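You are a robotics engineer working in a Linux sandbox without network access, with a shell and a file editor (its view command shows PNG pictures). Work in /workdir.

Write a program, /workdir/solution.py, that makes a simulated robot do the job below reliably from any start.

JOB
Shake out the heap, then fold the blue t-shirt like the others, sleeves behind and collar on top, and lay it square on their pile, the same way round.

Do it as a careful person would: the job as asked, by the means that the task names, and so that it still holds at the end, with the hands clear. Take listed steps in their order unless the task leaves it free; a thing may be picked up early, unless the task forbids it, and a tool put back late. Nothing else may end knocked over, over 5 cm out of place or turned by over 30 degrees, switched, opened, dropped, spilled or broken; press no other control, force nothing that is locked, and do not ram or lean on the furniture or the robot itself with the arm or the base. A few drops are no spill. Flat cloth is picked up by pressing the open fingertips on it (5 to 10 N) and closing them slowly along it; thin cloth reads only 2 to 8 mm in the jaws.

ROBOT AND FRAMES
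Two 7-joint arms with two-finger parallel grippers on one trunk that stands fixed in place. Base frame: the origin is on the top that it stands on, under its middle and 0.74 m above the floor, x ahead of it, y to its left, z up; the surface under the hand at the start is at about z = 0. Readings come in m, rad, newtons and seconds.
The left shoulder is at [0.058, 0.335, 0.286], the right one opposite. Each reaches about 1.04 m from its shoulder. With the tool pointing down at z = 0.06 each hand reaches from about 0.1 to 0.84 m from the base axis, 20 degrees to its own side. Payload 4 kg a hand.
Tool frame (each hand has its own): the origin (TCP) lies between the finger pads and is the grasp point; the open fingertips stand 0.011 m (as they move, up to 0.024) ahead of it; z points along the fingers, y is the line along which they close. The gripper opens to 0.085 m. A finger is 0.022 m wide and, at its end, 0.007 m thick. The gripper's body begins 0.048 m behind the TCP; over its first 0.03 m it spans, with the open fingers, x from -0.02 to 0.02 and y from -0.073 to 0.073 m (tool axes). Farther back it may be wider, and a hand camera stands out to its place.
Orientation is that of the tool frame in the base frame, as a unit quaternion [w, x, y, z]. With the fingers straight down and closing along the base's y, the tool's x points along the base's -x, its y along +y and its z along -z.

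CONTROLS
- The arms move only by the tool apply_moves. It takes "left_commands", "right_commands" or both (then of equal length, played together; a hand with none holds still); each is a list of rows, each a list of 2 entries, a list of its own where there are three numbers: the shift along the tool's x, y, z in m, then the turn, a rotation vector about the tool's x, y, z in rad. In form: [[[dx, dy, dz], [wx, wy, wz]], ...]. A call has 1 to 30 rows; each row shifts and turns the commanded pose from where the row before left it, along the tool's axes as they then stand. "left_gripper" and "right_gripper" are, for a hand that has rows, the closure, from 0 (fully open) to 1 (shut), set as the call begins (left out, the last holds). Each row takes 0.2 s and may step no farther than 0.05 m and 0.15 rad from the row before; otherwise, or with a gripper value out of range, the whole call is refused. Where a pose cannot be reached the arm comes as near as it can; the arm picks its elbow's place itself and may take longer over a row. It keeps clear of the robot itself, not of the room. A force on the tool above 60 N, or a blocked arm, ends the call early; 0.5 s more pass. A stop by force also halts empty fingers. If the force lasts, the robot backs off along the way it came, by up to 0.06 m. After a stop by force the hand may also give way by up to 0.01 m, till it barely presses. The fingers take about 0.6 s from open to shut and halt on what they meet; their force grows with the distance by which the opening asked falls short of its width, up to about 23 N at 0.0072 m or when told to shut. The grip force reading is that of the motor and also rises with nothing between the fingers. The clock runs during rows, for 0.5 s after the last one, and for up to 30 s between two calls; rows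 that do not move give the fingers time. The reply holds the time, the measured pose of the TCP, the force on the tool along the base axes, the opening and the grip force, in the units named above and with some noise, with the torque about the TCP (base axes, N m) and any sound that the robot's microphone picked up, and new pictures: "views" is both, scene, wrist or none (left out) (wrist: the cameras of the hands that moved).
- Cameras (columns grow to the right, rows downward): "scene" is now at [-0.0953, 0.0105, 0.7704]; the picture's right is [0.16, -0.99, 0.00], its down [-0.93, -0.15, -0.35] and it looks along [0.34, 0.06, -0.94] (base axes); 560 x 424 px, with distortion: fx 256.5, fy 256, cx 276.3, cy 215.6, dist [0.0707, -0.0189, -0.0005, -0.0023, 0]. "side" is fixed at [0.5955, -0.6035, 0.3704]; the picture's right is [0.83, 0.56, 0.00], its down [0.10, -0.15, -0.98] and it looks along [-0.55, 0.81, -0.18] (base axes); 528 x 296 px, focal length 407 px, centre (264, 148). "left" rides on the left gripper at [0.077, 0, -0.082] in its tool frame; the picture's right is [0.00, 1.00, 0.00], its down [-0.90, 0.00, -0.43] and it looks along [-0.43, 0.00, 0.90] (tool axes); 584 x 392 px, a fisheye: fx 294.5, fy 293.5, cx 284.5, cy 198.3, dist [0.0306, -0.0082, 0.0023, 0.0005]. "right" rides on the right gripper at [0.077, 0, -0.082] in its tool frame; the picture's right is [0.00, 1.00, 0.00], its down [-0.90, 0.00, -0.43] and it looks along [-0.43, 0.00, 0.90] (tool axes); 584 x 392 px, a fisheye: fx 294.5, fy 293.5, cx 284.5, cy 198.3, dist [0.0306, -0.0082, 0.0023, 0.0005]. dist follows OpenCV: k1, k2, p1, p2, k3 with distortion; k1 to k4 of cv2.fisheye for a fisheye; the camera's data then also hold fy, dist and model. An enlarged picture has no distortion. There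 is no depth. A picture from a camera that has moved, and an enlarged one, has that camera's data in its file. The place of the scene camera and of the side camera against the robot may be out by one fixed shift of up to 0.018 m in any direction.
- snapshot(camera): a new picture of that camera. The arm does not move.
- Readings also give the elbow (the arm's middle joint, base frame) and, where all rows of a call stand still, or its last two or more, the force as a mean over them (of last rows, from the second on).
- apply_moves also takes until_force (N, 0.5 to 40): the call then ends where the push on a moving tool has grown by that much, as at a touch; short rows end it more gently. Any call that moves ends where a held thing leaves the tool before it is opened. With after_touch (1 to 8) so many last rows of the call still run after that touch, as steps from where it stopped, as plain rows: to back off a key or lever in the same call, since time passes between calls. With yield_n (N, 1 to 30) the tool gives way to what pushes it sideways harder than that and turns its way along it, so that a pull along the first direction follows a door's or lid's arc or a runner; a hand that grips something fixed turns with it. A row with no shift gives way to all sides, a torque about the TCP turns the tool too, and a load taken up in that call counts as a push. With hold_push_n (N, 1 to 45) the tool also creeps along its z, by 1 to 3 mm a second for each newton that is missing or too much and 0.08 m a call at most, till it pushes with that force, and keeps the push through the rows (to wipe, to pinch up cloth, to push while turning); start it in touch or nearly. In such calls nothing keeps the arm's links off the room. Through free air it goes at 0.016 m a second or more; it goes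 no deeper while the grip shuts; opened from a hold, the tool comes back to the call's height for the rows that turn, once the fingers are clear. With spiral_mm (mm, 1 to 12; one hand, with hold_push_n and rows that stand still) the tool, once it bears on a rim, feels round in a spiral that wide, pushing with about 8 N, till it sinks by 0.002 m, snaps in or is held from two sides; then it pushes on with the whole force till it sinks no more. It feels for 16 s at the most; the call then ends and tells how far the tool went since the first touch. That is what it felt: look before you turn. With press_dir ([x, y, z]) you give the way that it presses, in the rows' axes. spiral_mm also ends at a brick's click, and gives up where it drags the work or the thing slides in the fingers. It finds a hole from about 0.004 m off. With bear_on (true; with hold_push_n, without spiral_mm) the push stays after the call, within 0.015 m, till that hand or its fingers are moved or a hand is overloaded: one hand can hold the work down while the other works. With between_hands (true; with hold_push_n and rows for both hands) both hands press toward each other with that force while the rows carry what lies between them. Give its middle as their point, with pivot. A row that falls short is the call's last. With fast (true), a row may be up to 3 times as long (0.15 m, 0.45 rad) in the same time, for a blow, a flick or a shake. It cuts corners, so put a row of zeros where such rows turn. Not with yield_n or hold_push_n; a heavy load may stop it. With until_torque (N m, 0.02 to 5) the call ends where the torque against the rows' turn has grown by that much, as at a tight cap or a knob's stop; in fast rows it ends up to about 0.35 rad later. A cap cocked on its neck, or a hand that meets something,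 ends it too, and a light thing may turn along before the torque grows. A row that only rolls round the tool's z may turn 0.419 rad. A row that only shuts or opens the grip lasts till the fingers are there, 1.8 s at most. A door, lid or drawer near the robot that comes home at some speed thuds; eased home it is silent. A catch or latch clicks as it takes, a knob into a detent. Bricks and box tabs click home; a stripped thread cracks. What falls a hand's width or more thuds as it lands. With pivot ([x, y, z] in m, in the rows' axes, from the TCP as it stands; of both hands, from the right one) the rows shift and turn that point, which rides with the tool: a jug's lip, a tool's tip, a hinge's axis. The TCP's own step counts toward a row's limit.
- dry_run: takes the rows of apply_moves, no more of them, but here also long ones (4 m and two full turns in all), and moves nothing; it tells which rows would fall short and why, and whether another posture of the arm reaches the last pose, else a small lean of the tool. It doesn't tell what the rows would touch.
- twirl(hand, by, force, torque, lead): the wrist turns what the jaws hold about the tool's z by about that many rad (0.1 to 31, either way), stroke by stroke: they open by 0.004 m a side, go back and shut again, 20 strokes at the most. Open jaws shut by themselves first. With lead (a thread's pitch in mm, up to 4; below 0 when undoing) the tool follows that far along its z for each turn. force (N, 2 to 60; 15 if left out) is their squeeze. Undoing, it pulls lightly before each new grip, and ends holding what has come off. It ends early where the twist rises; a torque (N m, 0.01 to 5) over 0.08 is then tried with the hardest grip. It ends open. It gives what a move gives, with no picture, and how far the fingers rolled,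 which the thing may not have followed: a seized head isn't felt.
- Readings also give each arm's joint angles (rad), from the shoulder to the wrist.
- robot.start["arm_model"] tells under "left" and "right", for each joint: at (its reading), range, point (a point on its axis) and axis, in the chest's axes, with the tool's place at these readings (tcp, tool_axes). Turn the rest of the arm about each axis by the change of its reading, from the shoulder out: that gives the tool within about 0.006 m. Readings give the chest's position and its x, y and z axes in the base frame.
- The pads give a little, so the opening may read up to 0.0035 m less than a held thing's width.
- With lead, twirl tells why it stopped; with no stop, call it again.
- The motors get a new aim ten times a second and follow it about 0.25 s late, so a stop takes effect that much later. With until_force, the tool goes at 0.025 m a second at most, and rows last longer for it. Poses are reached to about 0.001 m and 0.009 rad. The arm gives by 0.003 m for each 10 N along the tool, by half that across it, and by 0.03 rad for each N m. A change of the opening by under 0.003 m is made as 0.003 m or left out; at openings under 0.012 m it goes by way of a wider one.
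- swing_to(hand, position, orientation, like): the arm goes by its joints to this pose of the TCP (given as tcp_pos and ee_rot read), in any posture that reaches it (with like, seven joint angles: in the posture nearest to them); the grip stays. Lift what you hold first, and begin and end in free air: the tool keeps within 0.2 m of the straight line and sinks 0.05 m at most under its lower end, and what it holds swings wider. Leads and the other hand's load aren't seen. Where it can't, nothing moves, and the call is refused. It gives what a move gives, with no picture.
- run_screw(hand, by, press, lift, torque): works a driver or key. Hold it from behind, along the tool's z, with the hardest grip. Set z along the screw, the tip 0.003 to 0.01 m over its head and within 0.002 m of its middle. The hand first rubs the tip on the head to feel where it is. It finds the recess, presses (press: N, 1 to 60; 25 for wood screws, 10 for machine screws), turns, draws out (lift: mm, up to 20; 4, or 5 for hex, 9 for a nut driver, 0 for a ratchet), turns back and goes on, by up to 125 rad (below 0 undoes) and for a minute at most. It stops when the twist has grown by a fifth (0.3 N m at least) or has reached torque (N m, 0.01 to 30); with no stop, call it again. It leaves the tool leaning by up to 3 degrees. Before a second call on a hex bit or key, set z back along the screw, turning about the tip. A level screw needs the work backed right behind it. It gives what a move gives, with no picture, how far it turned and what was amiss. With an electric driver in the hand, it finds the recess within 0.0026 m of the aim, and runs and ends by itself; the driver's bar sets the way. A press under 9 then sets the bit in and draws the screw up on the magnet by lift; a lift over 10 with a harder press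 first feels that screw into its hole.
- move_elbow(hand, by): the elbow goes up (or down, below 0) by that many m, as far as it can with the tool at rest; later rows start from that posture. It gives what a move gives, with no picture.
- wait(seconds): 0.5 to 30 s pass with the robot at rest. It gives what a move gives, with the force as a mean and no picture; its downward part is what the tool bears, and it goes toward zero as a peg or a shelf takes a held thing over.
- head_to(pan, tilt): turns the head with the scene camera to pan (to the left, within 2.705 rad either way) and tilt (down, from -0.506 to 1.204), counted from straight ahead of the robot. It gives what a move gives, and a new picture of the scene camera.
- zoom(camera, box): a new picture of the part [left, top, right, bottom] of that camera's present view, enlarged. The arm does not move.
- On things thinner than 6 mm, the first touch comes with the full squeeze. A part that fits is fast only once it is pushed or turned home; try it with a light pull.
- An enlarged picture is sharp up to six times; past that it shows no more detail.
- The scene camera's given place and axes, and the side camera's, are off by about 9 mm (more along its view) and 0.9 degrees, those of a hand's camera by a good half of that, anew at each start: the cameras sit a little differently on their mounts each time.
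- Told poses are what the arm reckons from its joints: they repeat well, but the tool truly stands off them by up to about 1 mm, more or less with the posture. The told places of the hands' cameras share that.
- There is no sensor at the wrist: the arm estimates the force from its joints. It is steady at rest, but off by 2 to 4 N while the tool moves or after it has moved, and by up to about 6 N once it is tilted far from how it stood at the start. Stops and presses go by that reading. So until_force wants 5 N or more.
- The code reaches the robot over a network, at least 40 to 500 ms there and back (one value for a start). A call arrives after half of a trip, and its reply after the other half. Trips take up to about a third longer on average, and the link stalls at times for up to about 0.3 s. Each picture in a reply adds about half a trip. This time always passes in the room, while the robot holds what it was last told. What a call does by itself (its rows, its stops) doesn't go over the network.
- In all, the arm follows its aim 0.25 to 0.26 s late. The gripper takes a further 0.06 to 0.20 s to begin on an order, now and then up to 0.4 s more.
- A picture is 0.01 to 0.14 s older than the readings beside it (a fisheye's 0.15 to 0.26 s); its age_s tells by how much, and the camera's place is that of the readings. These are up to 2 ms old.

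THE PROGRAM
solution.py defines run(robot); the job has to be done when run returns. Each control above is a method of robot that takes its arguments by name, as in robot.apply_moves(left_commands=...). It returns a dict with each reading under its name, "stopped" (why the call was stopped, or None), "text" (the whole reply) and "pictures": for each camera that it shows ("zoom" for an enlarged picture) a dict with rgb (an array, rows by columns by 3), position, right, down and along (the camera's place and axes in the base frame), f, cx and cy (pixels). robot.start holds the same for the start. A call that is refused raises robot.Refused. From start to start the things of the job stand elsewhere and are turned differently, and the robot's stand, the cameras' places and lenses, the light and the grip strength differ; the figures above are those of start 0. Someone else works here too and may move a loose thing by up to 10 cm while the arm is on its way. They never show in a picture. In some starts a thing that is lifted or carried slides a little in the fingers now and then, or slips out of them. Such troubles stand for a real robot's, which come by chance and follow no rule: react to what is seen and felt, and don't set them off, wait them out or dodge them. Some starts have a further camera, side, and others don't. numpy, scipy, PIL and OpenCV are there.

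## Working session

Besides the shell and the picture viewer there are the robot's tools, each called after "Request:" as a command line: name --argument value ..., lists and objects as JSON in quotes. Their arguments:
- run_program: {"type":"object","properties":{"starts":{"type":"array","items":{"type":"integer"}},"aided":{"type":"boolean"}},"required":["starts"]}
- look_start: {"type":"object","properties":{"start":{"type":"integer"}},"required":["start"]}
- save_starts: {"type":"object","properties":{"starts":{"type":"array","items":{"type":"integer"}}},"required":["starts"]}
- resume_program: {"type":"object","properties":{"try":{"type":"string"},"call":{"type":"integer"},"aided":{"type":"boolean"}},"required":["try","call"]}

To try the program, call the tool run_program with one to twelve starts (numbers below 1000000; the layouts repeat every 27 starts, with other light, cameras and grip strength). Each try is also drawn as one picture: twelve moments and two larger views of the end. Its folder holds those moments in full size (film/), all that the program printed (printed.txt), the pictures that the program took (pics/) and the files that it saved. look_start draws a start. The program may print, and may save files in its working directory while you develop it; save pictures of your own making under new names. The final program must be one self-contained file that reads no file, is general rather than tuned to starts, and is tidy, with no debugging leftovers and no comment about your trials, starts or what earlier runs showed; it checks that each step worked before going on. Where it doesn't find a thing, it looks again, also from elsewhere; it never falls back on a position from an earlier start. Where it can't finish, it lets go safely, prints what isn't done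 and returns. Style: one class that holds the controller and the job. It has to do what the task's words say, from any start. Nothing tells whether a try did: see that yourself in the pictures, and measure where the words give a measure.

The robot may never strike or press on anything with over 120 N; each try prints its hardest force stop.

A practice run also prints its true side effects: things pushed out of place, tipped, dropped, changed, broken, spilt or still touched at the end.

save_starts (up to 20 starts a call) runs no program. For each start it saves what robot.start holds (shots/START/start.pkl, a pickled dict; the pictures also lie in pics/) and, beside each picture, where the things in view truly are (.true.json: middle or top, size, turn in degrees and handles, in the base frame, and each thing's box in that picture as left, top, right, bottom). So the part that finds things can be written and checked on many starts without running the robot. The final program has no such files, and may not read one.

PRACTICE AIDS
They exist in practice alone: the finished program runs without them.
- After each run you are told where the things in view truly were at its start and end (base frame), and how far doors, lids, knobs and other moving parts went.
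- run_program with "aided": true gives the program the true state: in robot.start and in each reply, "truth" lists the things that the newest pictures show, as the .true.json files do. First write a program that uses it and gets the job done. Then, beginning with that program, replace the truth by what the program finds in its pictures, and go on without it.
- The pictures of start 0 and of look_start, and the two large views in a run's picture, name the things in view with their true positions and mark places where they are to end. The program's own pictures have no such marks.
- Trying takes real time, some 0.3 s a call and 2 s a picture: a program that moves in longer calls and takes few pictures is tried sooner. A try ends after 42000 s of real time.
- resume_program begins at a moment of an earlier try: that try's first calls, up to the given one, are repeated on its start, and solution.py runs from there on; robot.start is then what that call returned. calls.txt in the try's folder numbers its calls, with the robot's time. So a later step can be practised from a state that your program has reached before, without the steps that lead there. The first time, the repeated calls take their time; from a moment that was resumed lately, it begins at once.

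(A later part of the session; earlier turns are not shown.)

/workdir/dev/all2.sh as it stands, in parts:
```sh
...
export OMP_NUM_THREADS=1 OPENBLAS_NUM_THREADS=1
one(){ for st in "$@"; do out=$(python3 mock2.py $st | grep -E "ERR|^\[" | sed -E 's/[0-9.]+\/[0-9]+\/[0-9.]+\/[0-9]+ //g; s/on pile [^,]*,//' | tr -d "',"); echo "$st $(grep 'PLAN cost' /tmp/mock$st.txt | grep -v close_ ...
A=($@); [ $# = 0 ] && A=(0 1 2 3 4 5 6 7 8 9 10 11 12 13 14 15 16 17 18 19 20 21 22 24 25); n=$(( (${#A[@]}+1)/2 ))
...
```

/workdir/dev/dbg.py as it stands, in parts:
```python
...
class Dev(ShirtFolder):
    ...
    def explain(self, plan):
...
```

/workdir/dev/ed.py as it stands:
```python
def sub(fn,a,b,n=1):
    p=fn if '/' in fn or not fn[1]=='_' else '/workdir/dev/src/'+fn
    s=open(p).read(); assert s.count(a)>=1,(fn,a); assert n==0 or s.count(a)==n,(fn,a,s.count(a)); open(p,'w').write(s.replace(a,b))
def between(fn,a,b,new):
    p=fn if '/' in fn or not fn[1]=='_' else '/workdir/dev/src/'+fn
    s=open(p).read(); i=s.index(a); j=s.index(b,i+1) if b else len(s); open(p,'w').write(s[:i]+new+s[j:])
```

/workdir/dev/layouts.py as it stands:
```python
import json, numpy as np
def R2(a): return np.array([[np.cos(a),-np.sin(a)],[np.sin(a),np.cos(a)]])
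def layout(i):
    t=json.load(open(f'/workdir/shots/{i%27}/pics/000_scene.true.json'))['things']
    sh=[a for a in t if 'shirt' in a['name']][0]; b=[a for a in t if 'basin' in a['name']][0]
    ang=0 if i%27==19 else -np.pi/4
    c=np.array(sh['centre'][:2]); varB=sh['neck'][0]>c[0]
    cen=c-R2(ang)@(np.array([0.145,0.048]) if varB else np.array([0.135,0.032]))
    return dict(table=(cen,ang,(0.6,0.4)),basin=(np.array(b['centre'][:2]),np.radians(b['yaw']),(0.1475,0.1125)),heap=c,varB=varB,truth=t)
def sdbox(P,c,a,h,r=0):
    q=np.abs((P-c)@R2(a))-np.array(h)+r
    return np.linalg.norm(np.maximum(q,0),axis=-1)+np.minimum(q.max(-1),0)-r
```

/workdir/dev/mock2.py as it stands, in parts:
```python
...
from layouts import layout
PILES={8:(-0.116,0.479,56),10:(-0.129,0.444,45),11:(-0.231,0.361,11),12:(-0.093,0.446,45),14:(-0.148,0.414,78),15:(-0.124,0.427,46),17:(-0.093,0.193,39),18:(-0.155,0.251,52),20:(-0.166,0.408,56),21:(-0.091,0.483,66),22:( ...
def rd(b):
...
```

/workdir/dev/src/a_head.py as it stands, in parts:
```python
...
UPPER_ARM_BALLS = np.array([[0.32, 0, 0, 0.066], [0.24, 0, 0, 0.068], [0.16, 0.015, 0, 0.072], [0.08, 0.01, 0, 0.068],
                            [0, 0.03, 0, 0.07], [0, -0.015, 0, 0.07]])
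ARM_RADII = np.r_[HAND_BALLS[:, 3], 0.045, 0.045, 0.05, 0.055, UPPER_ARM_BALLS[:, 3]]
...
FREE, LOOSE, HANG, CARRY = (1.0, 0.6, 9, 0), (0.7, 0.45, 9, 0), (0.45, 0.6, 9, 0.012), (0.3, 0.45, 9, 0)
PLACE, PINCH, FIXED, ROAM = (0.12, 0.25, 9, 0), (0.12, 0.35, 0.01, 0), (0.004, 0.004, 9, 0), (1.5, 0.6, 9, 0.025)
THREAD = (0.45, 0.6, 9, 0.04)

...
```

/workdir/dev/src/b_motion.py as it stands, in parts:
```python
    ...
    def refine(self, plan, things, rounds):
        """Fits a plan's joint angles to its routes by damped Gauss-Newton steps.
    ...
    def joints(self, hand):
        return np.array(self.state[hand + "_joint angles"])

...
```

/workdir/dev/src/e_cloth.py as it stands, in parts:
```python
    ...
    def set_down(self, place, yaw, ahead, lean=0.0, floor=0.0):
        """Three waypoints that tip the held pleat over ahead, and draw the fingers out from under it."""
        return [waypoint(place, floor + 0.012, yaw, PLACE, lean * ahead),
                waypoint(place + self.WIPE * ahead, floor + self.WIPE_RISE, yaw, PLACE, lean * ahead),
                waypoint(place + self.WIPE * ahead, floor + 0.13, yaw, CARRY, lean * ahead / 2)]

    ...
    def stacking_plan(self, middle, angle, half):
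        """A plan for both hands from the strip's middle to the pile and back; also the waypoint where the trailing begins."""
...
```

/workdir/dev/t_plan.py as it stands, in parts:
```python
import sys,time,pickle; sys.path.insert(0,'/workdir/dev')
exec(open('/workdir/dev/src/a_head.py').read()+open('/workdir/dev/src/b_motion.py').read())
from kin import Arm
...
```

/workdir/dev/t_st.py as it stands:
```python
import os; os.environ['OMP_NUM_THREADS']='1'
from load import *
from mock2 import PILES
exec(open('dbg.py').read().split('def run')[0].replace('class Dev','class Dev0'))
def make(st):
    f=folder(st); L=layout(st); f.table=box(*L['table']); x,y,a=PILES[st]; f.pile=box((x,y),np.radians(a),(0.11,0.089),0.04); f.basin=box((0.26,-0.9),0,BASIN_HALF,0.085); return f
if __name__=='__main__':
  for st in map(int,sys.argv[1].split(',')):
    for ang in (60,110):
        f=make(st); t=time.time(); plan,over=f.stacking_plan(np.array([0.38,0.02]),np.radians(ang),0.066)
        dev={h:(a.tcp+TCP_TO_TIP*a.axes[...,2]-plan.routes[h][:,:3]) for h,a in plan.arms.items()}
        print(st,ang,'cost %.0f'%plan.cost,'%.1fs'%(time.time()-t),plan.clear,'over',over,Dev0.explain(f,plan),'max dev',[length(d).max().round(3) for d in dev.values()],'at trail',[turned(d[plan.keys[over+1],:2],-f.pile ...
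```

```bash
cd /workdir/dev; python3 - <<'E'
from ed import *
sub('mock2.py','21:(-0.091,0.483,66)','21:(-0.1,0.456,66),23:(-0.153,0.409,74),26:(-0.178,0.151,67)')
sub('mock2.py','6:(-0.262,0.166,42)','6:(-0.251,0.175,42)')
sub('mock2.py','19:(-0.229,0.112,113)','19:(-0.211,0.121,114)')
E
python3 t_st.py 4,0,19; grep -n -A22 "stacking_plan" ../runs/013_start4/log.txt | cut -c1-230 | head -70; cat t_coll.py
```

```text
4 60 cost 188 4.2s True over 10 {'lpos': '8@12', 'llean': '11@16', 'lroll': '4@1', 'rpos': '47@12', 'rlean': '35@17', 'ryaw': '7@11', 'arms': '10@12', 'smooth': 46} max dev [np.float64(0.039), np.float64(0.068)] at trail [array([-0.022,  0.008]), array([-0.043,  0.016])]
4 110 cost 173 4.3s True over 11 {'lpos': '6@13', 'llean': '9@17', 'rpos': '37@13', 'rlean': '37@18', 'ryaw': '5@13', 'arms': '9@13', 'smooth': 48} max dev [np.float64(0.037), np.float64(0.066)] at trail [array([-0.01,  0.01]), array([-0.02,  0.02])]
0 60 cost 81 5.3s True over 10 {'llean': '10@4', 'lroll': '4@3', 'rlean': '27@17', 'smooth': 31} max dev [np.float64(0.011), np.float64(0.012)] at trail [array([-0.004,  0.003]), array([-0.008,  0.006])]
0 110 cost 73 4.0s True over 11 {'llean': '8@18', 'rlean': '26@18', 'smooth': 28} max dev [np.float64(0.011), np.float64(0.012)] at trail [array([-0.004,  0.003]), array([-0.008,  0.006])]
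19 60 cost 143 2.7s True over 9 {'llean': '13@15', 'lroll': '4@3', 'rlean': '43@16', 'rlim': '9@16', 'arms': '8@16', 'smooth': 47} max dev [np.float64(0.007), np.float64(0.009)] at trail [array([-0.,  0.]), array([-0.001, -0.   ])]
19 110 cost 151 3.4s True over 10 {'llean': '9@16', 'lbody': '4@17', 'rlean': '43@17', 'rlim': '8@17', 'rsteep': '4@17', 'rbody': '4@17', 'arms': '14@17', 'smooth': 47} max dev [np.float64(0.005), np.float64(0.006)] at trail [array([-0., -0.]), array([-0.001, -0.   ])]
70:  PLAN cost 182 strain 51.0 handicap 0 stacking_plan of 4 7.9s clear {'lpos': '7@14', 'llean': '11@18', 'rpos': '43@14', 'rlean': '36@19', 'ryaw': '7@13', 'rroll': '4@1', 'arms': '10@14', 'smooth': 45}
71-[0, 6, 7, 8, 11, 12, 13, 14, 15, 17, 19, 21, 24, 25, 26, 27, 28, 29, 30, 31, 32, 34, 36, 38, 40, 41, 42, 49] 12
72-37 apply_moves[1] trial<run<<module> clock 104.3 real 29/428 
73-     l tip [0.3303, 0.5401, 0.2289] yaw/lean [2.34, -0.14, -0.12] F [-0.3, 0.2, 0.6] gap 0.03 0.0 [-0.8, 0.0, -0.1, 2.1, 0.0, 0.9, 1.4]
74-     r tip [0.3299, -0.5404, 0.2312] yaw/lean [-0.21, 0.08, 0.07] F [-0.6, 0.4, -1.0] gap 0.0295 0.0 [-0.1, 0.2, 0.5, 1.9, 0.0, 1.1, -2.7]
75-38 swing_to[] swing<trial<run clock 111.1 real 27/455 
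76-     l tip [0.2426, 0.127, 0.2791] yaw/lean [0.55, -0.25, -0.11] F [1.7, 1.0, -0.3] gap 0.03 0.1 [1.6, -0.1, 0.4, 2.0, 0.3, 1.3, 1.3]
77-39 swing_to[] swing<trial<run clock 126.7 real 60/514 
78-     r tip [0.3573, 0.2046, 0.2802] yaw/lean [6.7, -0.08, -0.08] F [-0.5, -2.0, -0.8] gap 0.0295 0.1 [1.0, 0.7, -0.2, 0.9, 0.2, 1.5, 2.4]
79-40 apply_moves[18] follow<follow<trial clock 131.7 real 19/533 
80-     l tip [-0.0635, 0.1893, 0.2815] yaw/lean [-0.45, -0.11, -0.14] F [0.3, -0.5, 0.3] gap 0.0079 0.1 [2.0, -0.1, -0.2, 2.0, -0.0, 1.4, 1.4]
81-     r tip [0.0668, 0.1378, 0.2797] yaw/lean [5.78, 0.1, 0.07] F [0.0, -1.4, -0.2] gap 0.0077 0.0 [1.4, 0.5, -0.2, 1.3, -0.0, 1.5, 1.1]
82-41 apply_moves[18] follow<follow<trial clock 136.9 real 20/553 
83-     l tip [-0.0477, 0.5528, 0.2848] yaw/lean [4.96, 0.02, -0.0] F [1.1, 0.0, 0.3] gap 0.0079 0.0 [2.7, -0.4, -1.0, 2.0, -0.3, 1.4, 0.8]
84-     r tip [-0.0146, 0.4204, 0.2815] yaw/lean [5.19, -0.09, -0.58] F [-1.7, -0.2, 0.6] gap 0.0077 0.1 [1.8, 0.7, 0.1, 1.1, 0.2, 0.8, 0.3]
85-42 head_to[] turn_head<trial<run clock 139.4 real 11/564 
86-43 snapshot[] picture<turn_head<trial clock None real 2/567 
87-44 apply_moves[6] follow<follow<trial clock 141.4 real 8/574 
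88-     l tip [-0.032, 0.5463, 0.2468] yaw/lean [5.07, -0.01, -0.04] F [0.1, 0.3, 2.4] gap 0.0079 0.0 [2.7, -0.4, -1.0, 2.1, -0.4, 1.3, 0.8]
89-     r tip [-0.013, 0.417, 0.2585] yaw/lean [5.53, -0.13, -0.6] F [-2.9, -0.8, 0.8] gap 0.0077 0.0 [1.8, 0.7, 0.0, 1.1, 0.3, 0.8, 0.5]
90-     | right hand out of reach, approached as far as the arm can: row 5 (row 5: the arm would meet the other arm; short by 0.005 m and 0.07 rad)
91-  MISS 0.012 drift 0.22 {'left': [2.9, -0.3, -1.0, 2.1, -0.3, 1.2, 0.6], 'right': [1.8, 0.7, -0.0, 1.2, 0.4, 0.7, 0.6]}
92-45 apply_moves[9] follow<follow<trial clock 142.4 real 5/579 
--
137:  PLAN cost 301 strain 123.5 handicap 0 stacking_plan of 2 2.6s clear {'lpos': '22@11', 'llean': '10@17', 'rpos': '92@11', 'rlean': '47@17', 'ryaw': '6@11', 'rroll': '5@12', 'rsteep': '8@11', 'rbody': '5@12', 'arms': '11@11', 
138-[0, 5, 6, 7, 10, 11, 15, 17, 19, 21, 24, 25, 26, 27, 28, 29, 30, 31, 32, 34, 36, 38, 40, 47] 10
139-56 apply_moves[1] trial<run<<module> clock 176.4 real 12/707 
140-     l tip [0.3311, 0.5387, 0.2302] yaw/lean [2.05, -0.0, 0.0] F [-0.1, -0.4, -0.5] gap 0.03 0.0 [-0.6, 0.1, 0.1, 1.9, -0.0, 1.1, 1.8]
141-     r tip [0.3307, -0.5388, 0.2296] yaw/lean [4.98, -0.0, 0.0] F [0.7, -0.3, -0.2] gap 0.0305 0.2 [-0.6, 0.1, 0.1, 1.9, -0.0, 1.1, 2.5]
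142-     | stops so far: 1
143-57 swing_to[] swing<trial<run clock 182.3 real 21/728 
144-     l tip [0.4797, 0.1487, 0.28] yaw/lean [2.37, -0.48, -0.12] F [0.2, 1.1, 0.1] gap 0.03 0.0 [1.3, 0.2, 0.7, 1.9, 0.4, 0.9, 0.0]
145-     | stops so far: 1
146-58 swing_to[] swing<trial<run clock 194.6 real 47/775 
147-     r tip [0.5681, 0.0441, 0.2799] yaw/lean [2.28, -0.15, -0.16] F [-1.2, -1.3, -0.8] gap 0.0305 0.0 [0.6, 0.6, -0.1, 1.0, 0.0, 1.3, -1.5]
148-     | stops so far: 1
149-59 apply_moves[18] follow<follow<trial clock 199.6 real 22/797 
150-     l tip [-0.0629, 0.1903, 0.2774] yaw/lean [2.63, -0.06, -0.07] F [0.1, -0.5, -0.6] gap 0.0079 0.2 [1.8, -0.2, -0.4, 2.0, -0.1, 1.4, -1.6]
151-     r tip [0.0672, 0.1408, 0.281] yaw/lean [2.72, 0.16, 0.06] F [-0.3, -0.8, -0.7] gap 0.0072 0.0 [1.3, 0.5, -0.3, 1.3, -0.0, 1.5, -2.0]
152-     | stops so far: 1
153-60 apply_moves[17] follow<follow<trial clock 203.7 real 16/814 
154-     l tip [-0.0695, 0.5091, 0.283] yaw/lean [8.22, -0.03, -0.01] F [-1.4, -1.3, 0.0] gap 0.0079 0.1 [2.6, -0.4, -0.9, 2.0, -0.4, 1.4, -2.2]
155-     r tip [-0.0382, 0.3718, 0.2933] yaw/lean [2.17, -0.13, -0.54] F [-2.2, -1.1, 0.1] gap 0.0072 0.0 [1.8, 0.6, -0.0, 1.1, 0.3, 0.9, -2.9]
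156-     | stops so far: 1
157-61 snapshot[] picture<turn_head<trial clock None real 2/816 
158-62 apply_moves[9] follow<follow<trial clock 205.8 real 9/825 
159-     l tip [-0.0435, 0.5124, 0.2719] yaw/lean [8.11, -0.1, -0.04] F [-1.3, 0.4, 1.6] gap 0.0079 0.2 [2.7, -0.4, -0.9, 2.1, -0.4, 1.4, -2.1]
from load import *
import re
def parse(line):
    a=re.findall(r'\[([^\]]*)\]',line); v=[np.array(eval(x)) for x in a]; return v[0],v[1],v[-1]
def solve(f,h,tip,yl,q):
    def res(x):
        a=f.posture(h,x); _,j,d=a.axes.T
        return np.r_[(a.tcp+TCP_TO_TIP*d-tip)/0.002,wrap(bearing(j)-np.pi/2-yl[0])/0.004,(np.arcsin(-d[:2])-yl[1:])/0.004,(x-q)/0.029]
    return f.posture(h,least_squares(res,q).x)
def events():
    for fn in sorted(glob.glob('/workdir/runs/0*/log.txt')):
        st=int(fn.split('start')[1].split('/')[0].split('_')[0]); last={}; L=open(fn).read().split('\n'); 
        for i,l in enumerate(L):
            if re.match(r'\s+[lr] tip',l):
                try: last[{'l':'left','r':'right'}[l.split()[0]]]=parse(l)
                except Exception: continue
                if len(last)==2 and not re.match(r'\s+[lr] tip',L[i+1]):
                    txt=' '.join(x for x in L[i+1:i+3] if 'would meet' in x) if '|' in L[i+1] else ''
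                    yield fn.split('/')[-2],st,i,dict(last),txt
if __name__=='__main__':
    F={}
    for run,st,i,last,txt in events():
        if run<'009' or len(last['left'][1])!=3: continue
        f=F.setdefault(st,None) or folder(st); F[st]=f
        A={h:solve(f,h,*last[h]) for h in HANDS}
        D=length(A['left'].balls[:,None]-A['right'].balls)-ARM_RADII[:,None]-ARM_RADII; k=np.unravel_index(D.argmin(),D.shape)
        o=[]
        for h in HANDS:
            B=length(A[h].balls[:18,None]-f.body[:,:3])-ARM_RADII[:18,None]-f.body[:,3]; b=np.unravel_index(B.argmin(),B.shape); o.append((B.min(),int(b[0]),f.body[b[1],:3].round(2).tolist()))
        if txt or D.min()<0.022 or min(o[0][0],o[1][0])<0.02: print(run,i,'arms %.3f'%D.min(),[int(x) for x in k],*['%s %.3f %s %s'%(h[0],*x) for h,x in zip(HANDS,o) if x[0]<0.04],' '.join(a+':'+b for a,b in re.findall(r'(left|right) hand out.*?meet the (other|robot)',txt)))
```

```bash
cd /workdir/dev; python3 t_coll.py 2>&1 | cut -c1-170 | awk '/013|:/' | head -120
```

```text
009_start10 54 arms -0.014 [19, 6] r 0.018 6 [0.06, 0.33, 0.29] right:other
009_start10 58 arms -0.019 [19, 6] r 0.017 6 [0.06, 0.33, 0.29] right:other
009_start10 62 arms -0.028 [19, 6] r 0.014 6 [0.06, 0.33, 0.29] right:other
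009_start12 46 arms 0.001 [19, 6] r 0.024 5 [0.06, 0.33, 0.29] right:other
009_start12 50 arms 0.001 [19, 6] r 0.024 5 [0.06, 0.33, 0.29] right:other
009_start12 54 arms 0.000 [19, 6] r 0.024 5 [0.06, 0.33, 0.29] right:other
009_start14 76 arms -0.013 [13, 11] 
009_start15 47 arms 0.010 [21, 6] r -0.003 14 [-0.08, 0.0, 0.55] right:other
009_start15 51 arms 0.011 [21, 6] r -0.006 14 [-0.08, 0.0, 0.55] right:robot
009_start15 55 arms 0.011 [21, 6] r -0.006 14 [-0.08, 0.0, 0.55] right:robot
009_start18 47 arms -0.013 [19, 7] r -0.002 7 [0.06, 0.33, 0.29] 
009_start21 57 arms -0.006 [18, 11] r 0.013 14 [-0.07, 0.0, 0.5] 
009_start21 64 arms -0.002 [18, 11] r 0.013 14 [-0.07, 0.0, 0.5] 
009_start22 49 arms -0.013 [18, 11] r 0.017 14 [-0.07, 0.0, 0.5] 
009_start4 43 arms -0.029 [19, 4] r -0.008 0 [0.06, 0.33, 0.29] right:other
009_start4 47 arms -0.030 [19, 4] r -0.008 0 [0.06, 0.33, 0.29] left:other right:other
009_start4 52 arms -0.030 [19, 4] r -0.008 0 [0.06, 0.33, 0.29] left:other right:other
009_start8 60 arms 0.011 [6, 7] r 0.013 15 [-0.07, 0.0, 0.5] 
010_start29 87 arms 0.013 [11, 11] r 0.008 4 [0.06, 0.0, 0.1] 
010_start30 87 arms 0.013 [11, 11] 
010_start30 91 arms 0.013 [11, 11] 
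010_start30 287 arms 0.013 [7, 6] 
010_start34 87 arms 0.013 [11, 11] 
011_start54 92 arms 0.013 [11, 11] r 0.011 4 [0.06, 0.0, 0.1] 
011_start54 96 arms 0.013 [11, 11] r 0.011 4 [0.06, 0.0, 0.1] 
011_start57 85 arms 0.013 [11, 11] 
012_start100 385 arms -0.023 [17, 11] l 0.015 12 [-0.05, 0.0, 0.4] r 0.006 2 [-0.06, 0.0, 0.1] left:other
012_start100 391 arms -0.003 [17, 10] l 0.015 12 [-0.05, 0.0, 0.4] r 0.009 4 [-0.03, 0.0, 0.25] left:robot
012_start100 395 arms 0.005 [17, 10] l 0.015 12 [-0.05, 0.0, 0.4] r 0.006 4 [-0.03, 0.0, 0.25] left:robot right:robot
012_start100 400 arms 0.005 [17, 9] l 0.015 12 [-0.05, 0.0, 0.4] r 0.014 4 [-0.03, 0.0, 0.25] left:robot
012_start100 404 arms 0.005 [17, 9] l 0.015 12 [-0.05, 0.0, 0.4] r 0.014 4 [-0.03, 0.0, 0.25] left:robot
012_start100 412 arms 0.004 [17, 9] l 0.015 12 [-0.05, 0.0, 0.4] r 0.015 4 [-0.03, 0.0, 0.3] left:robot
012_start54 94 arms 0.013 [11, 11] r 0.015 4 [0.06, 0.0, 0.1] 
012_start54 498 arms 0.013 [11, 20] 
012_start56 90 arms 0.010 [11, 11] r 0.013 4 [0.06, 0.0, 0.1] 
012_start56 94 arms 0.010 [11, 11] r 0.013 4 [0.06, 0.0, 0.1] 
012_start56 98 arms 0.009 [11, 11] r 0.013 4 [0.06, 0.0, 0.1] 
012_start56 101 arms 0.006 [11, 11] r 0.013 4 [0.06, 0.0, 0.1] 
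012_start57 98 arms 0.013 [11, 11] 
012_start57 214 arms -0.011 [8, 20] l -0.001 8 [0.06, -0.33, 0.29] left:other
012_start57 218 arms -0.011 [8, 20] l -0.001 8 [0.06, -0.33, 0.29] left:other
012_start57 222 arms -0.012 [11, 18] l -0.001 8 [0.06, -0.33, 0.29] left:other
012_start57 287 arms 0.119 [5, 18] l -0.023 12 [-0.09, 0.0, 0.65] left:robot
012_start57 292 arms 0.119 [5, 18] l -0.023 12 [-0.09, 0.0, 0.65] left:robot
012_start57 297 arms 0.120 [5, 18] l -0.023 12 [-0.09, 0.0, 0.65] left:robot
012_start58 385 arms -0.004 [21, 3] r 0.011 15 [-0.08, 0.0, 0.55] right:other
012_start58 390 arms -0.004 [21, 3] r 0.011 15 [-0.08, 0.0, 0.55] left:other right:other
012_start58 397 arms -0.003 [21, 3] r 0.011 15 [-0.08, 0.0, 0.55] right:other
012_start62 205 arms 0.013 [13, 11] 
012_start62 327 arms 0.013 [13, 11] 
013_start0 77 arms 0.012 [6, 7] 
013_start0 80 arms 0.011 [6, 7] 
013_start0 83 arms 0.012 [21, 0] r 0.025 15 [-0.08, 0.0, 0.55] 
013_start0 88 arms 0.008 [21, 2] r 0.006 15 [-0.08, 0.0, 0.55] 
013_start0 91 arms 0.001 [17, 11] r 0.004 14 [-0.07, 0.0, 0.5] 
013_start0 94 arms 0.006 [18, 11] r -0.005 15 [-0.07, 0.0, 0.5] 
013_start0 97 arms -0.005 [17, 12] r 0.008 15 [-0.07, 0.0, 0.5] 
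013_start0 100 arms 0.011 [6, 7] 
013_start0 112 arms 0.010 [7, 6] 
013_start0 115 arms 0.015 [7, 6] 
013_start0 118 arms 0.021 [21, 1] r -0.020 14 [-0.09, 0.0, 0.6] right:robot
013_start0 122 arms 0.021 [21, 1] r -0.020 14 [-0.09, 0.0, 0.6] right:robot
013_start0 126 arms 0.021 [21, 1] r -0.020 14 [-0.09, 0.0, 0.6] right:robot
013_start0 131 arms 0.021 [21, 1] r -0.020 14 [-0.09, 0.0, 0.6] right:robot
013_start0 135 arms 0.015 [7, 6] r 0.036 13 [-0.09, 0.0, 0.6] 
013_start0 138 arms 0.013 [7, 4] 
013_start0 141 arms 0.012 [7, 4] 
013_start0 144 arms 0.013 [7, 6] 
013_start0 147 arms 0.013 [7, 6] 
013_start0 149 arms 0.014 [7, 6] 
013_start11 77 arms 0.011 [6, 7] 
013_start11 80 arms 0.025 [6, 7] r 0.019 14 [-0.09, 0.0, 0.6] 
013_start11 85 arms 0.017 [6, 7] r 0.019 14 [-0.09, 0.0, 0.6] 
013_start11 88 arms 0.001 [17, 11] r 0.010 14 [-0.08, 0.0, 0.55] 
013_start11 91 arms 0.008 [18, 11] r 0.005 15 [-0.07, 0.0, 0.5] 
013_start11 94 arms 0.018 [6, 7] r -0.030 16 [-0.05, 0.0, 0.4] right:robot
013_start11 99 arms 0.016 [6, 7] 
013_start11 115 arms 0.028 [6, 7] r 0.019 14 [-0.09, 0.0, 0.6] 
013_start11 119 arms 0.014 [6, 7] r 0.020 14 [-0.09, 0.0, 0.6] 
013_start11 122 arms 0.003 [17, 11] r 0.005 14 [-0.08, 0.0, 0.55] 
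013_start11 125 arms 0.006 [18, 11] r 0.003 15 [-0.07, 0.0, 0.5] 
013_start11 128 arms 0.007 [17, 12] r 0.008 15 [-0.07, 0.0, 0.5] 
013_start11 131 arms 0.010 [6, 7] 
013_start13 82 arms 0.069 [9, 9] r 0.011 13 [-0.09, 0.0, 0.6] 
013_start13 87 arms 0.047 [12, 11] r 0.018 13 [-0.09, 0.0, 0.6] 
013_start13 90 arms 0.002 [17, 11] r 0.006 14 [-0.08, 0.0, 0.55] 
013_start13 93 arms 0.007 [17, 11] r -0.001 14 [-0.07, 0.0, 0.5] 
013_start13 96 arms 0.004 [17, 12] r -0.011 14 [-0.07, 0.0, 0.5] 
013_start13 114 arms 0.013 [6, 7] r 0.024 13 [-0.09, 0.0, 0.6] 
013_start13 118 arms 0.010 [6, 7] r 0.027 13 [-0.09, 0.0, 0.6] 
013_start13 121 arms -0.002 [17, 11] r 0.009 14 [-0.08, 0.0, 0.55] 
013_start13 124 arms 0.005 [17, 11] r 0.009 14 [-0.07, 0.0, 0.5] 
013_start13 127 arms 0.006 [17, 12] r 0.006 14 [-0.07, 0.0, 0.5] 
013_start14 77 arms 0.013 [6, 7] 
013_start14 80 arms 0.012 [6, 7] 
013_start14 83 arms 0.012 [6, 7] r 0.018 15 [-0.08, 0.0, 0.55] 
013_start14 88 arms 0.012 [6, 7] r 0.017 15 [-0.08, 0.0, 0.55] 
013_start14 91 arms 0.007 [5, 7] r 0.016 14 [-0.07, 0.0, 0.5] 
013_start14 94 arms 0.007 [18, 11] 
013_start14 98 arms 0.006 [18, 11] 
013_start14 102 arms 0.010 [6, 7] 
013_start14 115 arms 0.018 [4, 7] 
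013_start14 118 arms 0.010 [6, 7] 
013_start14 121 arms 0.012 [5, 7] r 0.021 15 [-0.08, 0.0, 0.55] 
013_start14 125 arms 0.012 [5, 7] r 0.020 15 [-0.08, 0.0, 0.55] 
013_start14 128 arms 0.005 [5, 7] r 0.026 14 [-0.07, 0.0, 0.5] 
013_start14 131 arms 0.006 [18, 11] 
013_start14 135 arms 0.005 [18, 11] 
013_start19 79 arms 0.013 [7, 6] 
013_start19 82 arms 0.005 [13, 11] 
013_start19 88 arms 0.011 [16, 11] 
013_start19 91 arms 0.011 [17, 11] r 0.025 12 [-0.07, 0.0, 0.5] 
013_start19 94 arms 0.010 [17, 12] l 0.008 14 [-0.08, 0.0, 0.55] r 0.015 2 [-0.06, 0.0, 0.1] 
013_start19 97 arms -0.006 [18, 11] l 0.034 13 [-0.07, 0.0, 0.5] r 0.019 0 [-0.06, 0.0, 0.1] 
013_start19 102 arms 0.010 [7, 4] 
013_start19 106 arms 0.013 [7, 6] 
013_start19 110 arms 0.012 [7, 6] 
013_start19 113 arms 0.012 [7, 6] 
013_start19 135 arms 0.008 [12, 11] r 0.007 13 [-0.09, 0.0, 0.6] 
013_start19 140 arms 0.010 [13, 11] r 0.014 13 [-0.08, 0.0, 0.55] 
```

```bash
cd /workdir/dev; python3 t_coll.py 2>&1 | cut -c1-170 | awk '/013_start(4|19) /' | tail -50; sed -n 125,175p ../runs/013_start19/log.txt | cut -c1-220
```

```text
013_start19 79 arms 0.013 [7, 6] 
013_start19 82 arms 0.005 [13, 11] 
013_start19 88 arms 0.011 [16, 11] 
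013_start19 91 arms 0.011 [17, 11] r 0.025 12 [-0.07, 0.0, 0.5] 
013_start19 94 arms 0.010 [17, 12] l 0.008 14 [-0.08, 0.0, 0.55] r 0.015 2 [-0.06, 0.0, 0.1] 
013_start19 97 arms -0.006 [18, 11] l 0.034 13 [-0.07, 0.0, 0.5] r 0.019 0 [-0.06, 0.0, 0.1] 
013_start19 102 arms 0.010 [7, 4] 
013_start19 106 arms 0.013 [7, 6] 
013_start19 110 arms 0.012 [7, 6] 
013_start19 113 arms 0.012 [7, 6] 
013_start19 135 arms 0.008 [12, 11] r 0.007 13 [-0.09, 0.0, 0.6] 
013_start19 140 arms 0.010 [13, 11] r 0.014 13 [-0.08, 0.0, 0.55] 
013_start19 144 arms 0.012 [13, 11] r 0.018 12 [-0.07, 0.0, 0.5] 
013_start19 148 arms 0.017 [16, 13] l 0.009 14 [-0.08, 0.0, 0.55] r 0.009 13 [-0.06, 0.0, 0.45] 
013_start19 152 arms -0.018 [18, 12] l 0.025 12 [-0.06, 0.0, 0.45] r 0.019 0 [-0.06, 0.0, 0.1] left:other
013_start19 157 arms -0.013 [18, 12] l 0.025 12 [-0.06, 0.0, 0.45] r 0.020 0 [-0.06, 0.0, 0.1] 
013_start19 162 arms 0.005 [12, 11] 
013_start4 77 arms 0.011 [6, 7] 
013_start4 80 arms 0.012 [4, 7] 
013_start4 83 arms 0.008 [21, 2] r 0.011 14 [-0.09, 0.0, 0.6] 
013_start4 88 arms 0.006 [21, 2] r 0.009 14 [-0.09, 0.0, 0.6] right:other
013_start4 93 arms 0.006 [21, 2] r 0.009 14 [-0.09, 0.0, 0.6] right:other
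013_start4 97 arms 0.006 [21, 2] r 0.009 14 [-0.09, 0.0, 0.6] left:other right:other
013_start4 104 arms 0.006 [21, 2] r 0.009 14 [-0.09, 0.0, 0.6] right:other
013_start4 109 arms 0.029 [21, 2] r 0.019 13 [-0.09, 0.0, 0.6] 
013_start4 113 arms 0.009 [6, 7] 
013_start4 117 arms 0.008 [6, 7] 
013_start4 121 arms 0.011 [6, 7] 
013_start4 125 arms 0.010 [6, 7] 
013_start4 128 arms 0.010 [6, 7] 
013_start4 146 arms 0.013 [7, 6] 
013_start4 150 arms 0.014 [7, 4] 
013_start4 154 arms 0.011 [21, 1] r 0.005 14 [-0.09, 0.0, 0.6] 
013_start4 159 arms -0.018 [20, 7] r 0.001 7 [0.06, 0.33, 0.29] right:other
013_start4 164 arms -0.018 [20, 7] r 0.001 7 [0.06, 0.33, 0.29] right:other
013_start4 169 arms -0.021 [20, 7] r -0.002 7 [0.06, 0.33, 0.29] right:other
013_start4 179 arms 0.013 [7, 6] 
013_start4 183 arms 0.013 [7, 6] 
013_start4 187 arms 0.016 [7, 6] 
013_start4 191 arms 0.016 [7, 6] 
013_start4 194 arms 0.016 [7, 6] 
     l tip [0.3311, 0.539, 0.2299] yaw/lean [3.32, -0.0, -0.01] F [1.3, -0.6, 0.6] gap 0.0301 0.1 [-0.6, 0.1, 0.0, 1.9, 0.0, 1.1, 0.5]
     r tip [0.3313, -0.5386, 0.2298] yaw/lean [0.94, -0.0, 0.0] F [2.2, 0.6, -0.2] gap 0.0301 0.1 [-0.6, 0.1, 0.1, 1.9, -0.0, 1.1, -1.5]
     | stops so far: 1
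55 swing_to[] swing<trial<run clock 192.6 real 23/688 
     l tip [0.267, 0.1396, 0.2797] yaw/lean [0.58, -0.21, -0.0] F [0.8, 2.0, -0.8] gap 0.0301 0.1 [1.4, -0.2, 0.4, 2.0, 0.3, 1.2, 1.4]
     | stops so far: 1
56 swing_to[] swing<trial<run clock 197.1 real 16/704 
     r tip [0.3826, 0.2171, 0.2801] yaw/lean [3.6, -0.08, -0.2] F [0.8, 0.3, 2.2] gap 0.0301 0.0 [0.8, 0.7, -0.6, 1.0, 0.4, 1.3, -0.8]
     | stops so far: 1
57 apply_moves[27] follow<follow<trial clock 203.3 real 23/726 
     l tip [-0.3165, 0.2041, 0.2805] yaw/lean [0.21, 0.25, -0.05] F [1.7, 0.8, -0.8] gap 0.0083 0.1 [2.1, 0.1, -0.6, 1.8, -0.1, 1.0, 0.2]
     r tip [-0.1916, 0.2562, 0.2802] yaw/lean [3.51, 0.24, -0.37] F [-0.5, 1.9, 0.9] gap 0.008 0.1 [1.5, 0.6, -0.7, 1.3, 0.4, 0.9, -1.9]
     | stops so far: 1
58 snapshot[] picture<turn_head<trial clock None real 3/729 
59 apply_moves[2] follow<follow<trial clock 205.0 real 6/735 
     l tip [-0.3221, 0.2056, 0.2375] yaw/lean [0.3, 0.19, -0.13] F [0.9, 0.2, 1.2] gap 0.0083 0.0 [2.1, 0.2, -0.6, 1.8, -0.1, 1.0, 0.1]
     r tip [-0.1946, 0.2593, 0.2384] yaw/lean [3.51, 0.27, -0.34] F [-0.6, 0.5, 1.8] gap 0.008 0.0 [1.5, 0.6, -0.7, 1.4, 0.4, 0.8, -1.8]
     | stops so far: 1
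60 apply_moves[7] follow<follow<trial clock 207.6 real 11/746 
     l tip [-0.2801, 0.1066, 0.1467] yaw/lean [0.4, 0.11, -0.19] F [0.2, 2.7, -0.5] gap 0.0083 0.0 [2.0, 0.5, -0.5, 1.8, 0.0, 0.9, 0.2]
     r tip [-0.1543, 0.1634, 0.1449] yaw/lean [3.54, 0.2, -0.1] F [-0.6, -0.4, 0.2] gap 0.008 0.1 [1.4, 0.7, -0.7, 1.6, 0.4, 0.9, -1.8]
     | stops so far: 1
61 apply_moves[7] follow<follow<trial clock 210.0 real 10/756 
     l tip [-0.2382, 0.009, 0.0587] yaw/lean [0.4, 0.08, -0.07] F [-0.9, 1.8, 0.5] gap 0.0083 0.1 [2.0, 0.6, -0.3, 1.8, 0.1, 0.7, 0.4]
     r tip [-0.1115, 0.0668, 0.0573] yaw/lean [3.57, 0.03, 0.19] F [-1.6, 1.0, -1.1] gap 0.008 0.0 [1.5, 0.8, -0.6, 1.7, 0.4, 1.0, -1.9]
     | stops so far: 1
62 apply_moves[6] follow<follow<let_go clock 214.4 real 19/776 
     l tip [-0.2344, -0.0005, 0.0636] yaw/lean [0.43, 0.21, -0.14] F [1.9, 2.3, -0.7] gap 0.0304 0.0 [2.4, 0.6, 0.4, 1.9, -0.7, 0.9, 1.2]
     r tip [-0.1053, 0.053, 0.0614] yaw/lean [3.56, -0.0, 0.57] F [-2.5, -0.9, -3.5] gap 0.0301 0.1 [1.6, 1.0, -0.6, 1.3, 0.3, 1.5, -1.8]
     | left hand out of reach, approached as far as the arm can: row 6 (row 6: the arm would meet the other arm; short by 0.004 m and 0.052 rad)
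     | stops so far: 1
63 apply_moves[7] follow<follow<let_go clock 216.4 real 9/785 STOP stopped in row 3 (left hand): the arm was blocked (arm near the robot's body); the commanded pose is now the measured one
     l tip [-0.2345, -0.0004, 0.0636] yaw/lean [0.43, 0.21, -0.14] F [1.9, 2.3, -0.6] gap 0.0304 0.0 [2.4, 0.6, 0.4, 1.9, -0.7, 0.9, 1.2]
     r tip [-0.1057, 0.0531, 0.0615] yaw/lean [3.56, -0.01, 0.56] F [-1.2, -0.1, -4.0] gap 0.0301 0.2 [1.6, 1.0, -0.6, 1.3, 0.2, 1.5, -1.8]
     | stops so far: 2
FAILED stopped in row 3 (left hand): the arm was blocked (arm near the robot's body); the commanded pose is now the measured one
64 apply_moves[21] retrace<trial<run clock 221.7 real 18/803 
     l tip [-0.1961, 0.1975, 0.2799] yaw/lean [-0.06, 0.13, -0.03] F [-0.5, 1.4, -0.3] gap 0.0304 0.2 [2.6, -0.1, 0.0, 2.0, -0.1, 1.2, 0.7]
     r tip [-0.0586, 0.1989, 0.2811] yaw/lean [3.18, 0.06, -0.17] F [-0.1, -1.0, 1.7] gap 0.0301 0.1 [1.5, 0.5, -0.5, 1.3, 0.2, 1.2, -1.9]
     | stops so far: 2
65 apply_moves[21] retrace<trial<run clock 227.5 real 21/824 
     l tip [0.2671, 0.1402, 0.2802] yaw/lean [0.58, -0.21, -0.0] F [-2.4, 0.2, -0.6] gap 0.0304 0.0 [2.1, -0.3, 0.9, 2.1, 0.5, 1.3, 1.2]
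     r tip [0.381, 0.2161, 0.2809] yaw/lean [3.59, -0.08, -0.19] F [0.9, -0.6, 1.1] gap 0.0301 0.1 [0.8, 0.7, -0.5, 1.0, 0.3, 1.3, -0.8]
     | stops so far: 2
  SETBACK stopped in row 3 (left hand): the arm was blocked (arm near the robot's body); the commanded pose is now the measured one
66 apply_moves[2] park<park<trial clock 228.7 real 4/828 
     l tip [0.2671, 0.1401, 0.2803] yaw/lean [0.58, -0.21, -0.0] F [-2.4, 0.2, -0.5] gap 0.0304 0.0 [2.1, -0.3, 0.9, 2.1, 0.5, 1.3, 1.2]
     | stops so far: 2
67 apply_moves[2] park<park<trial clock 230.0 real 4/832 
     r tip [0.3811, 0.2161, 0.2806] yaw/lean [3.59, -0.08, -0.19] F [1.0, -0.7, 1.1] gap 0.0301 0.1 [0.8, 0.7, -0.5, 1.0, 0.3, 1.3, -0.8]
     | stops so far: 2
```

```bash
cd /workdir/dev; python3 - <<'E'
from ed import *
sub('a_head.py','[0, 0.03, 0, 0.07], [0, -0.015, 0, 0.07]])','[0, 0.03, 0, 0.072], [0, -0.015, 0, 0.08]])')
sub('a_head.py','THREAD = (0.45, 0.6, 9, 0.04)','THREAD, LEAVE = (0.45, 0.6, 9, 0.04), (0.2, 0.25, 9, 0.012)')
sub('e_cloth.py','floor + self.WIPE_RISE, yaw, PLACE, lean * ahead)','floor + self.WIPE_RISE, yaw, LEAVE, lean * ahead)')
sub('e_cloth.py','floor + 0.13, yaw, CARRY, lean * ahead / 2)','floor + 0.13, yaw, HANG, lean * ahead / 2)')
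E
cat > t_st2.py <<'E'
from t_st import *
st,ang=int(sys.argv[1]),float(sys.argv[2])
f=make(st)
def easiest(drafts,things):
    for p in drafts:
        f.refine(p,things,8); c=p.cost; f.refine(p,things,40)
        print('%.0f -> %.0f'%(c,p.cost),{h:(a.joints[[p.keys[3],p.keys[-10]],6].round(1).tolist(),round(a.joints[:,6].min(),1),round(a.joints[:,6].max(),1)) for h,a in p.arms.items()},Dev0.explain(f,p))
    return min(drafts,key=lambda p:p.cost)
f.easiest=easiest
f.stacking_plan(np.array([0.388,-0.018]),np.radians(ang),0.066)
E
python3 t_st2.py 0 40; echo; python3 t_st2.py 0 60; echo;  python3 t_st2.py 0 90;  python3 t_st.py 4,0,19
```

```text
528 -> 127 {'left': ([0.4, -2.2], np.float64(-2.3), np.float64(0.4)), 'right': ([-1.2, -2.9], np.float64(-2.9), np.float64(-1.2))} {'llean': '15@17', 'rpos': '4@12', 'rlean': '37@17', 'ryaw': '15@16', 'rroll': '6@11', 'smooth': 36}
795 -> 196 {'left': ([0.2, -2.2], np.float64(-2.7), np.float64(0.4)), 'right': ([1.1, -0.1], np.float64(-0.1), np.float64(2.0))} {'llean': '16@2', 'lyaw': '11@4', 'rpos': '8@12', 'rlean': '46@17', 'ryaw': '32@3', 'arms': '6@3', 'smooth': 61}

500 -> 143 {'left': ([2.9, 0.9], np.float64(0.8), np.float64(2.9)), 'right': ([-1.2, -2.9], np.float64(-2.9), np.float64(-1.1))} {'llean': '15@17', 'lroll': '4@3', 'rpos': '15@11', 'rlean': '32@17', 'ryaw': '16@16', 'rroll': '6@10', 'arms': '5@11', 'smooth': 36}
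250 -> 136 {'left': ([2.8, 0.8], np.float64(0.7), np.float64(2.9)), 'right': ([2.0, -0.1], np.float64(-0.6), np.float64(2.0))} {'lpos': '5@11', 'llean': '12@17', 'lroll': '4@1', 'rpos': '21@11', 'rlean': '34@17', 'arms': '9@11', 'smooth': 36}
556 -> 126 {'left': ([-0.0, -2.2], np.float64(-2.3), np.float64(0.0)), 'right': ([-1.0, -2.9], np.float64(-2.9), np.float64(-1.0))} {'llean': '14@17', 'rpos': '4@12', 'rlean': '37@17', 'ryaw': '15@16', 'rroll': '5@11', 'smooth': 35}
988 -> 204 {'left': ([-0.2, -2.2], np.float64(-2.7), np.float64(-0.2)), 'right': ([1.2, -0.1], np.float64(-0.1), np.float64(2.3))} {'llean': '13@17', 'lyaw': '11@3', 'rpos': '6@3', 'rlean': '49@17', 'ryaw': '37@3', 'arms': '14@3', 'smooth': 58}

558 -> 139 {'left': ([2.3, 0.8], np.float64(0.8), np.float64(2.5)), 'right': ([-0.7, -2.9], np.float64(-2.9), np.float64(-0.6))} {'llean': '12@18', 'lroll': '4@25', 'rpos': '14@12', 'rlean': '32@18', 'ryaw': '16@17', 'rroll': '5@11', 'arms': '5@12', 'smooth': 35}
485 -> 83 {'left': ([2.1, 0.7], np.float64(0.6), np.float64(2.4)), 'right': ([2.3, -0.2], np.float64(-0.3), np.float64(2.3))} {'llean': '10@17', 'lroll': '4@25', 'rlean': '27@18', 'smooth': 29}
597 -> 138 {'left': ([-0.8, -2.3], np.float64(-2.4), np.float64(-0.6)), 'right': ([-0.7, -2.9], np.float64(-2.9), np.float64(-0.7))} {'llean': '13@18', 'rpos': '15@12', 'rlean': '34@18', 'ryaw': '14@17', 'rroll': '5@11', 'arms': '5@12', 'smooth': 34}
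827 -> 142 {'left': ([-1.1, -2.3], np.float64(-2.6), np.float64(-0.5)), 'right': ([2.6, 0.0], np.float64(-0.0), np.float64(2.6))} {'llean': '13@4', 'lyaw': '4@1', 'rlean': '55@18', 'ryaw': '11@12', 'smooth': 41}
4 60 cost 226 5.1s True over 10 {'lpos': '11@12', 'llean': '12@17', 'lroll': '4@1', 'rpos': '63@12', 'rlean': '32@17', 'ryaw': '6@11', 'arms': '20@12', 'smooth': 54} max dev [np.float64(0.053), np.float64(0.075)] at trail [array([-0.018,  0.017]), array([-0.038,  0.033])]
4 110 cost 237 5.1s True over 11 {'lpos': '13@13', 'llean': '11@18', 'rpos': '70@13', 'rlean': '33@18', 'ryaw': '7@12', 'arms': '18@13', 'smooth': 55} max dev [np.float64(0.063), np.float64(0.077)] at trail [array([-0.026,  0.008]), array([-0.052,  0.018])]
0 60 cost 96 4.9s True over 10 {'llean': '12@16', 'lroll': '4@1', 'rlean': '31@17', 'ryaw': '5@11', 'smooth': 33} max dev [np.float64(0.021), np.float64(0.023)] at trail [array([-0.008,  0.005]), array([-0.016,  0.011])]
0 110 cost 136 4.3s True over 11 {'lpos': '5@12', 'llean': '9@18', 'rpos': '21@12', 'rlean': '37@18', 'ryaw': '4@12', 'arms': '6@12', 'smooth': 37} max dev [np.float64(0.036), np.float64(0.063)] at trail [array([-0.03 , -0.009]), array([-0.06 , -0.018])]
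19 60 cost 77 4.1s True over 9 {'llean': '11@15', 'lroll': '4@1', 'rlean': '17@16', 'smooth': 32} max dev [np.float64(0.01), np.float64(0.02)] at trail [array([-0.,  0.]), array([-0.001, -0.001])]
19 110 cost 72 4.2s True over 10 {'llean': '10@16', 'rlean': '17@17', 'rroll': '5@1', 'smooth': 30} max dev [np.float64(0.01), np.float64(0.019)] at trail [array([-0.,  0.]), array([-0.001, -0.001])]
```

```bash
cd /workdir/dev; cat > t_st2.py <<'E'
from t_st import *
st,ang=int(sys.argv[1]),float(sys.argv[2])
f=make(st)
def easiest(drafts,things):
    for p in drafts:
        cs=[]
        for r in (8,40,40,40,40): t=time.time(); f.refine(p,things,r); cs.append('%.0f(%.1fs)'%(p.cost,time.time()-t))
        print(*cs,{h:(a.joints[[p.keys[3],p.keys[-10]],6].round(1).tolist()) for h,a in p.arms.items()},Dev0.explain(f,p))
    return min(drafts,key=lambda p:p.cost)
f.easiest=easiest
f.stacking_plan(np.array([0.388,-0.018]),np.radians(ang),0.066)
E
python3 t_st2.py 0 40; echo; python3 t_st2.py 0 110; echo;  python3 t_st2.py 4 90
```

```text
528(0.3s) 127(1.3s) 127(1.2s) 127(1.2s) 127(1.3s) {'left': [0.4, -2.2], 'right': [-1.2, -2.9]} {'llean': '15@17', 'rpos': '4@12', 'rlean': '37@17', 'ryaw': '15@16', 'rroll': '6@11', 'smooth': 36}
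795(0.3s) 196(1.3s) 196(1.3s) 196(1.2s) 196(1.2s) {'left': [0.2, -2.2], 'right': [1.1, -0.1]} {'llean': '16@2', 'lyaw': '11@4', 'rpos': '8@12', 'rlean': '46@17', 'ryaw': '32@3', 'arms': '6@3', 'smooth': 61}

462(0.3s) 136(1.2s) 136(1.2s) 136(1.2s) 136(1.3s) {'left': [1.9, 0.8], 'right': [-0.5, -2.9]} {'llean': '12@18', 'rpos': '15@12', 'rlean': '32@18', 'ryaw': '17@17', 'rroll': '5@11', 'arms': '4@12', 'smooth': 34}
401(0.3s) 144(0.7s) 123(0.6s) 75(0.9s) 74(0.2s) {'left': [1.8, 0.7], 'right': [2.4, -0.4]} {'llean': '7@17', 'rlean': '24@18', 'smooth': 28}
615(0.3s) 142(1.2s) 142(1.2s) 142(1.2s) 142(1.2s) {'left': [-1.3, -2.3], 'right': [-0.5, -2.9]} {'llean': '13@18', 'rpos': '15@12', 'rlean': '34@18', 'ryaw': '16@17', 'rroll': '5@11', 'arms': '5@12', 'smooth': 36}
1021(0.3s) 134(1.2s) 134(1.3s) 131(1.2s) 131(1.3s) {'left': [-2.1, -2.3], 'right': [2.6, -0.0]} {'llean': '21@2', 'lroll': '4@11', 'rlean': '45@18', 'ryaw': '11@12', 'smooth': 34}

566(0.3s) 329(1.1s) 313(1.3s) 312(1.4s) 311(1.3s) {'left': [2.3, 0.7], 'right': [-0.7, -2.9]} {'lpos': '27@12', 'llean': '7@18', 'lroll': '4@25', 'rpos': '126@12', 'rlean': '39@18', 'rroll': '5@13', 'arms': '21@12', 'smooth': 42}
1097(0.3s) 239(1.4s) 239(1.4s) 239(1.4s) 239(1.4s) {'left': [2.0, 0.7], 'right': [2.4, 0.2]} {'lpos': '13@13', 'llean': '11@17', 'lroll': '4@25', 'rpos': '71@13', 'rlean': '33@18', 'ryaw': '8@12', 'arms': '20@13', 'smooth': 51}
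1110(0.3s) 318(1.4s) 318(1.3s) 318(1.4s) 318(1.4s) {'left': [-1.0, -2.4], 'right': [-0.6, -2.8]} {'lpos': '28@12', 'llean': '10@18', 'rpos': '122@12', 'rlean': '41@18', 'rroll': '5@13', 'rbody': '4@14', 'arms': '18@12', 'smooth': 45}
1284(0.3s) 386(1.4s) 386(1.4s) 386(1.4s) 386(1.4s) {'left': [-0.8, -2.7], 'right': [2.0, 0.5]} {'lpos': '18@13', 'llean': '13@18', 'lyaw': '53@2', 'rpos': '71@13', 'rlean': '41@18', 'ryaw': '57@3', 'arms': '27@13', 'smooth': 71}
```

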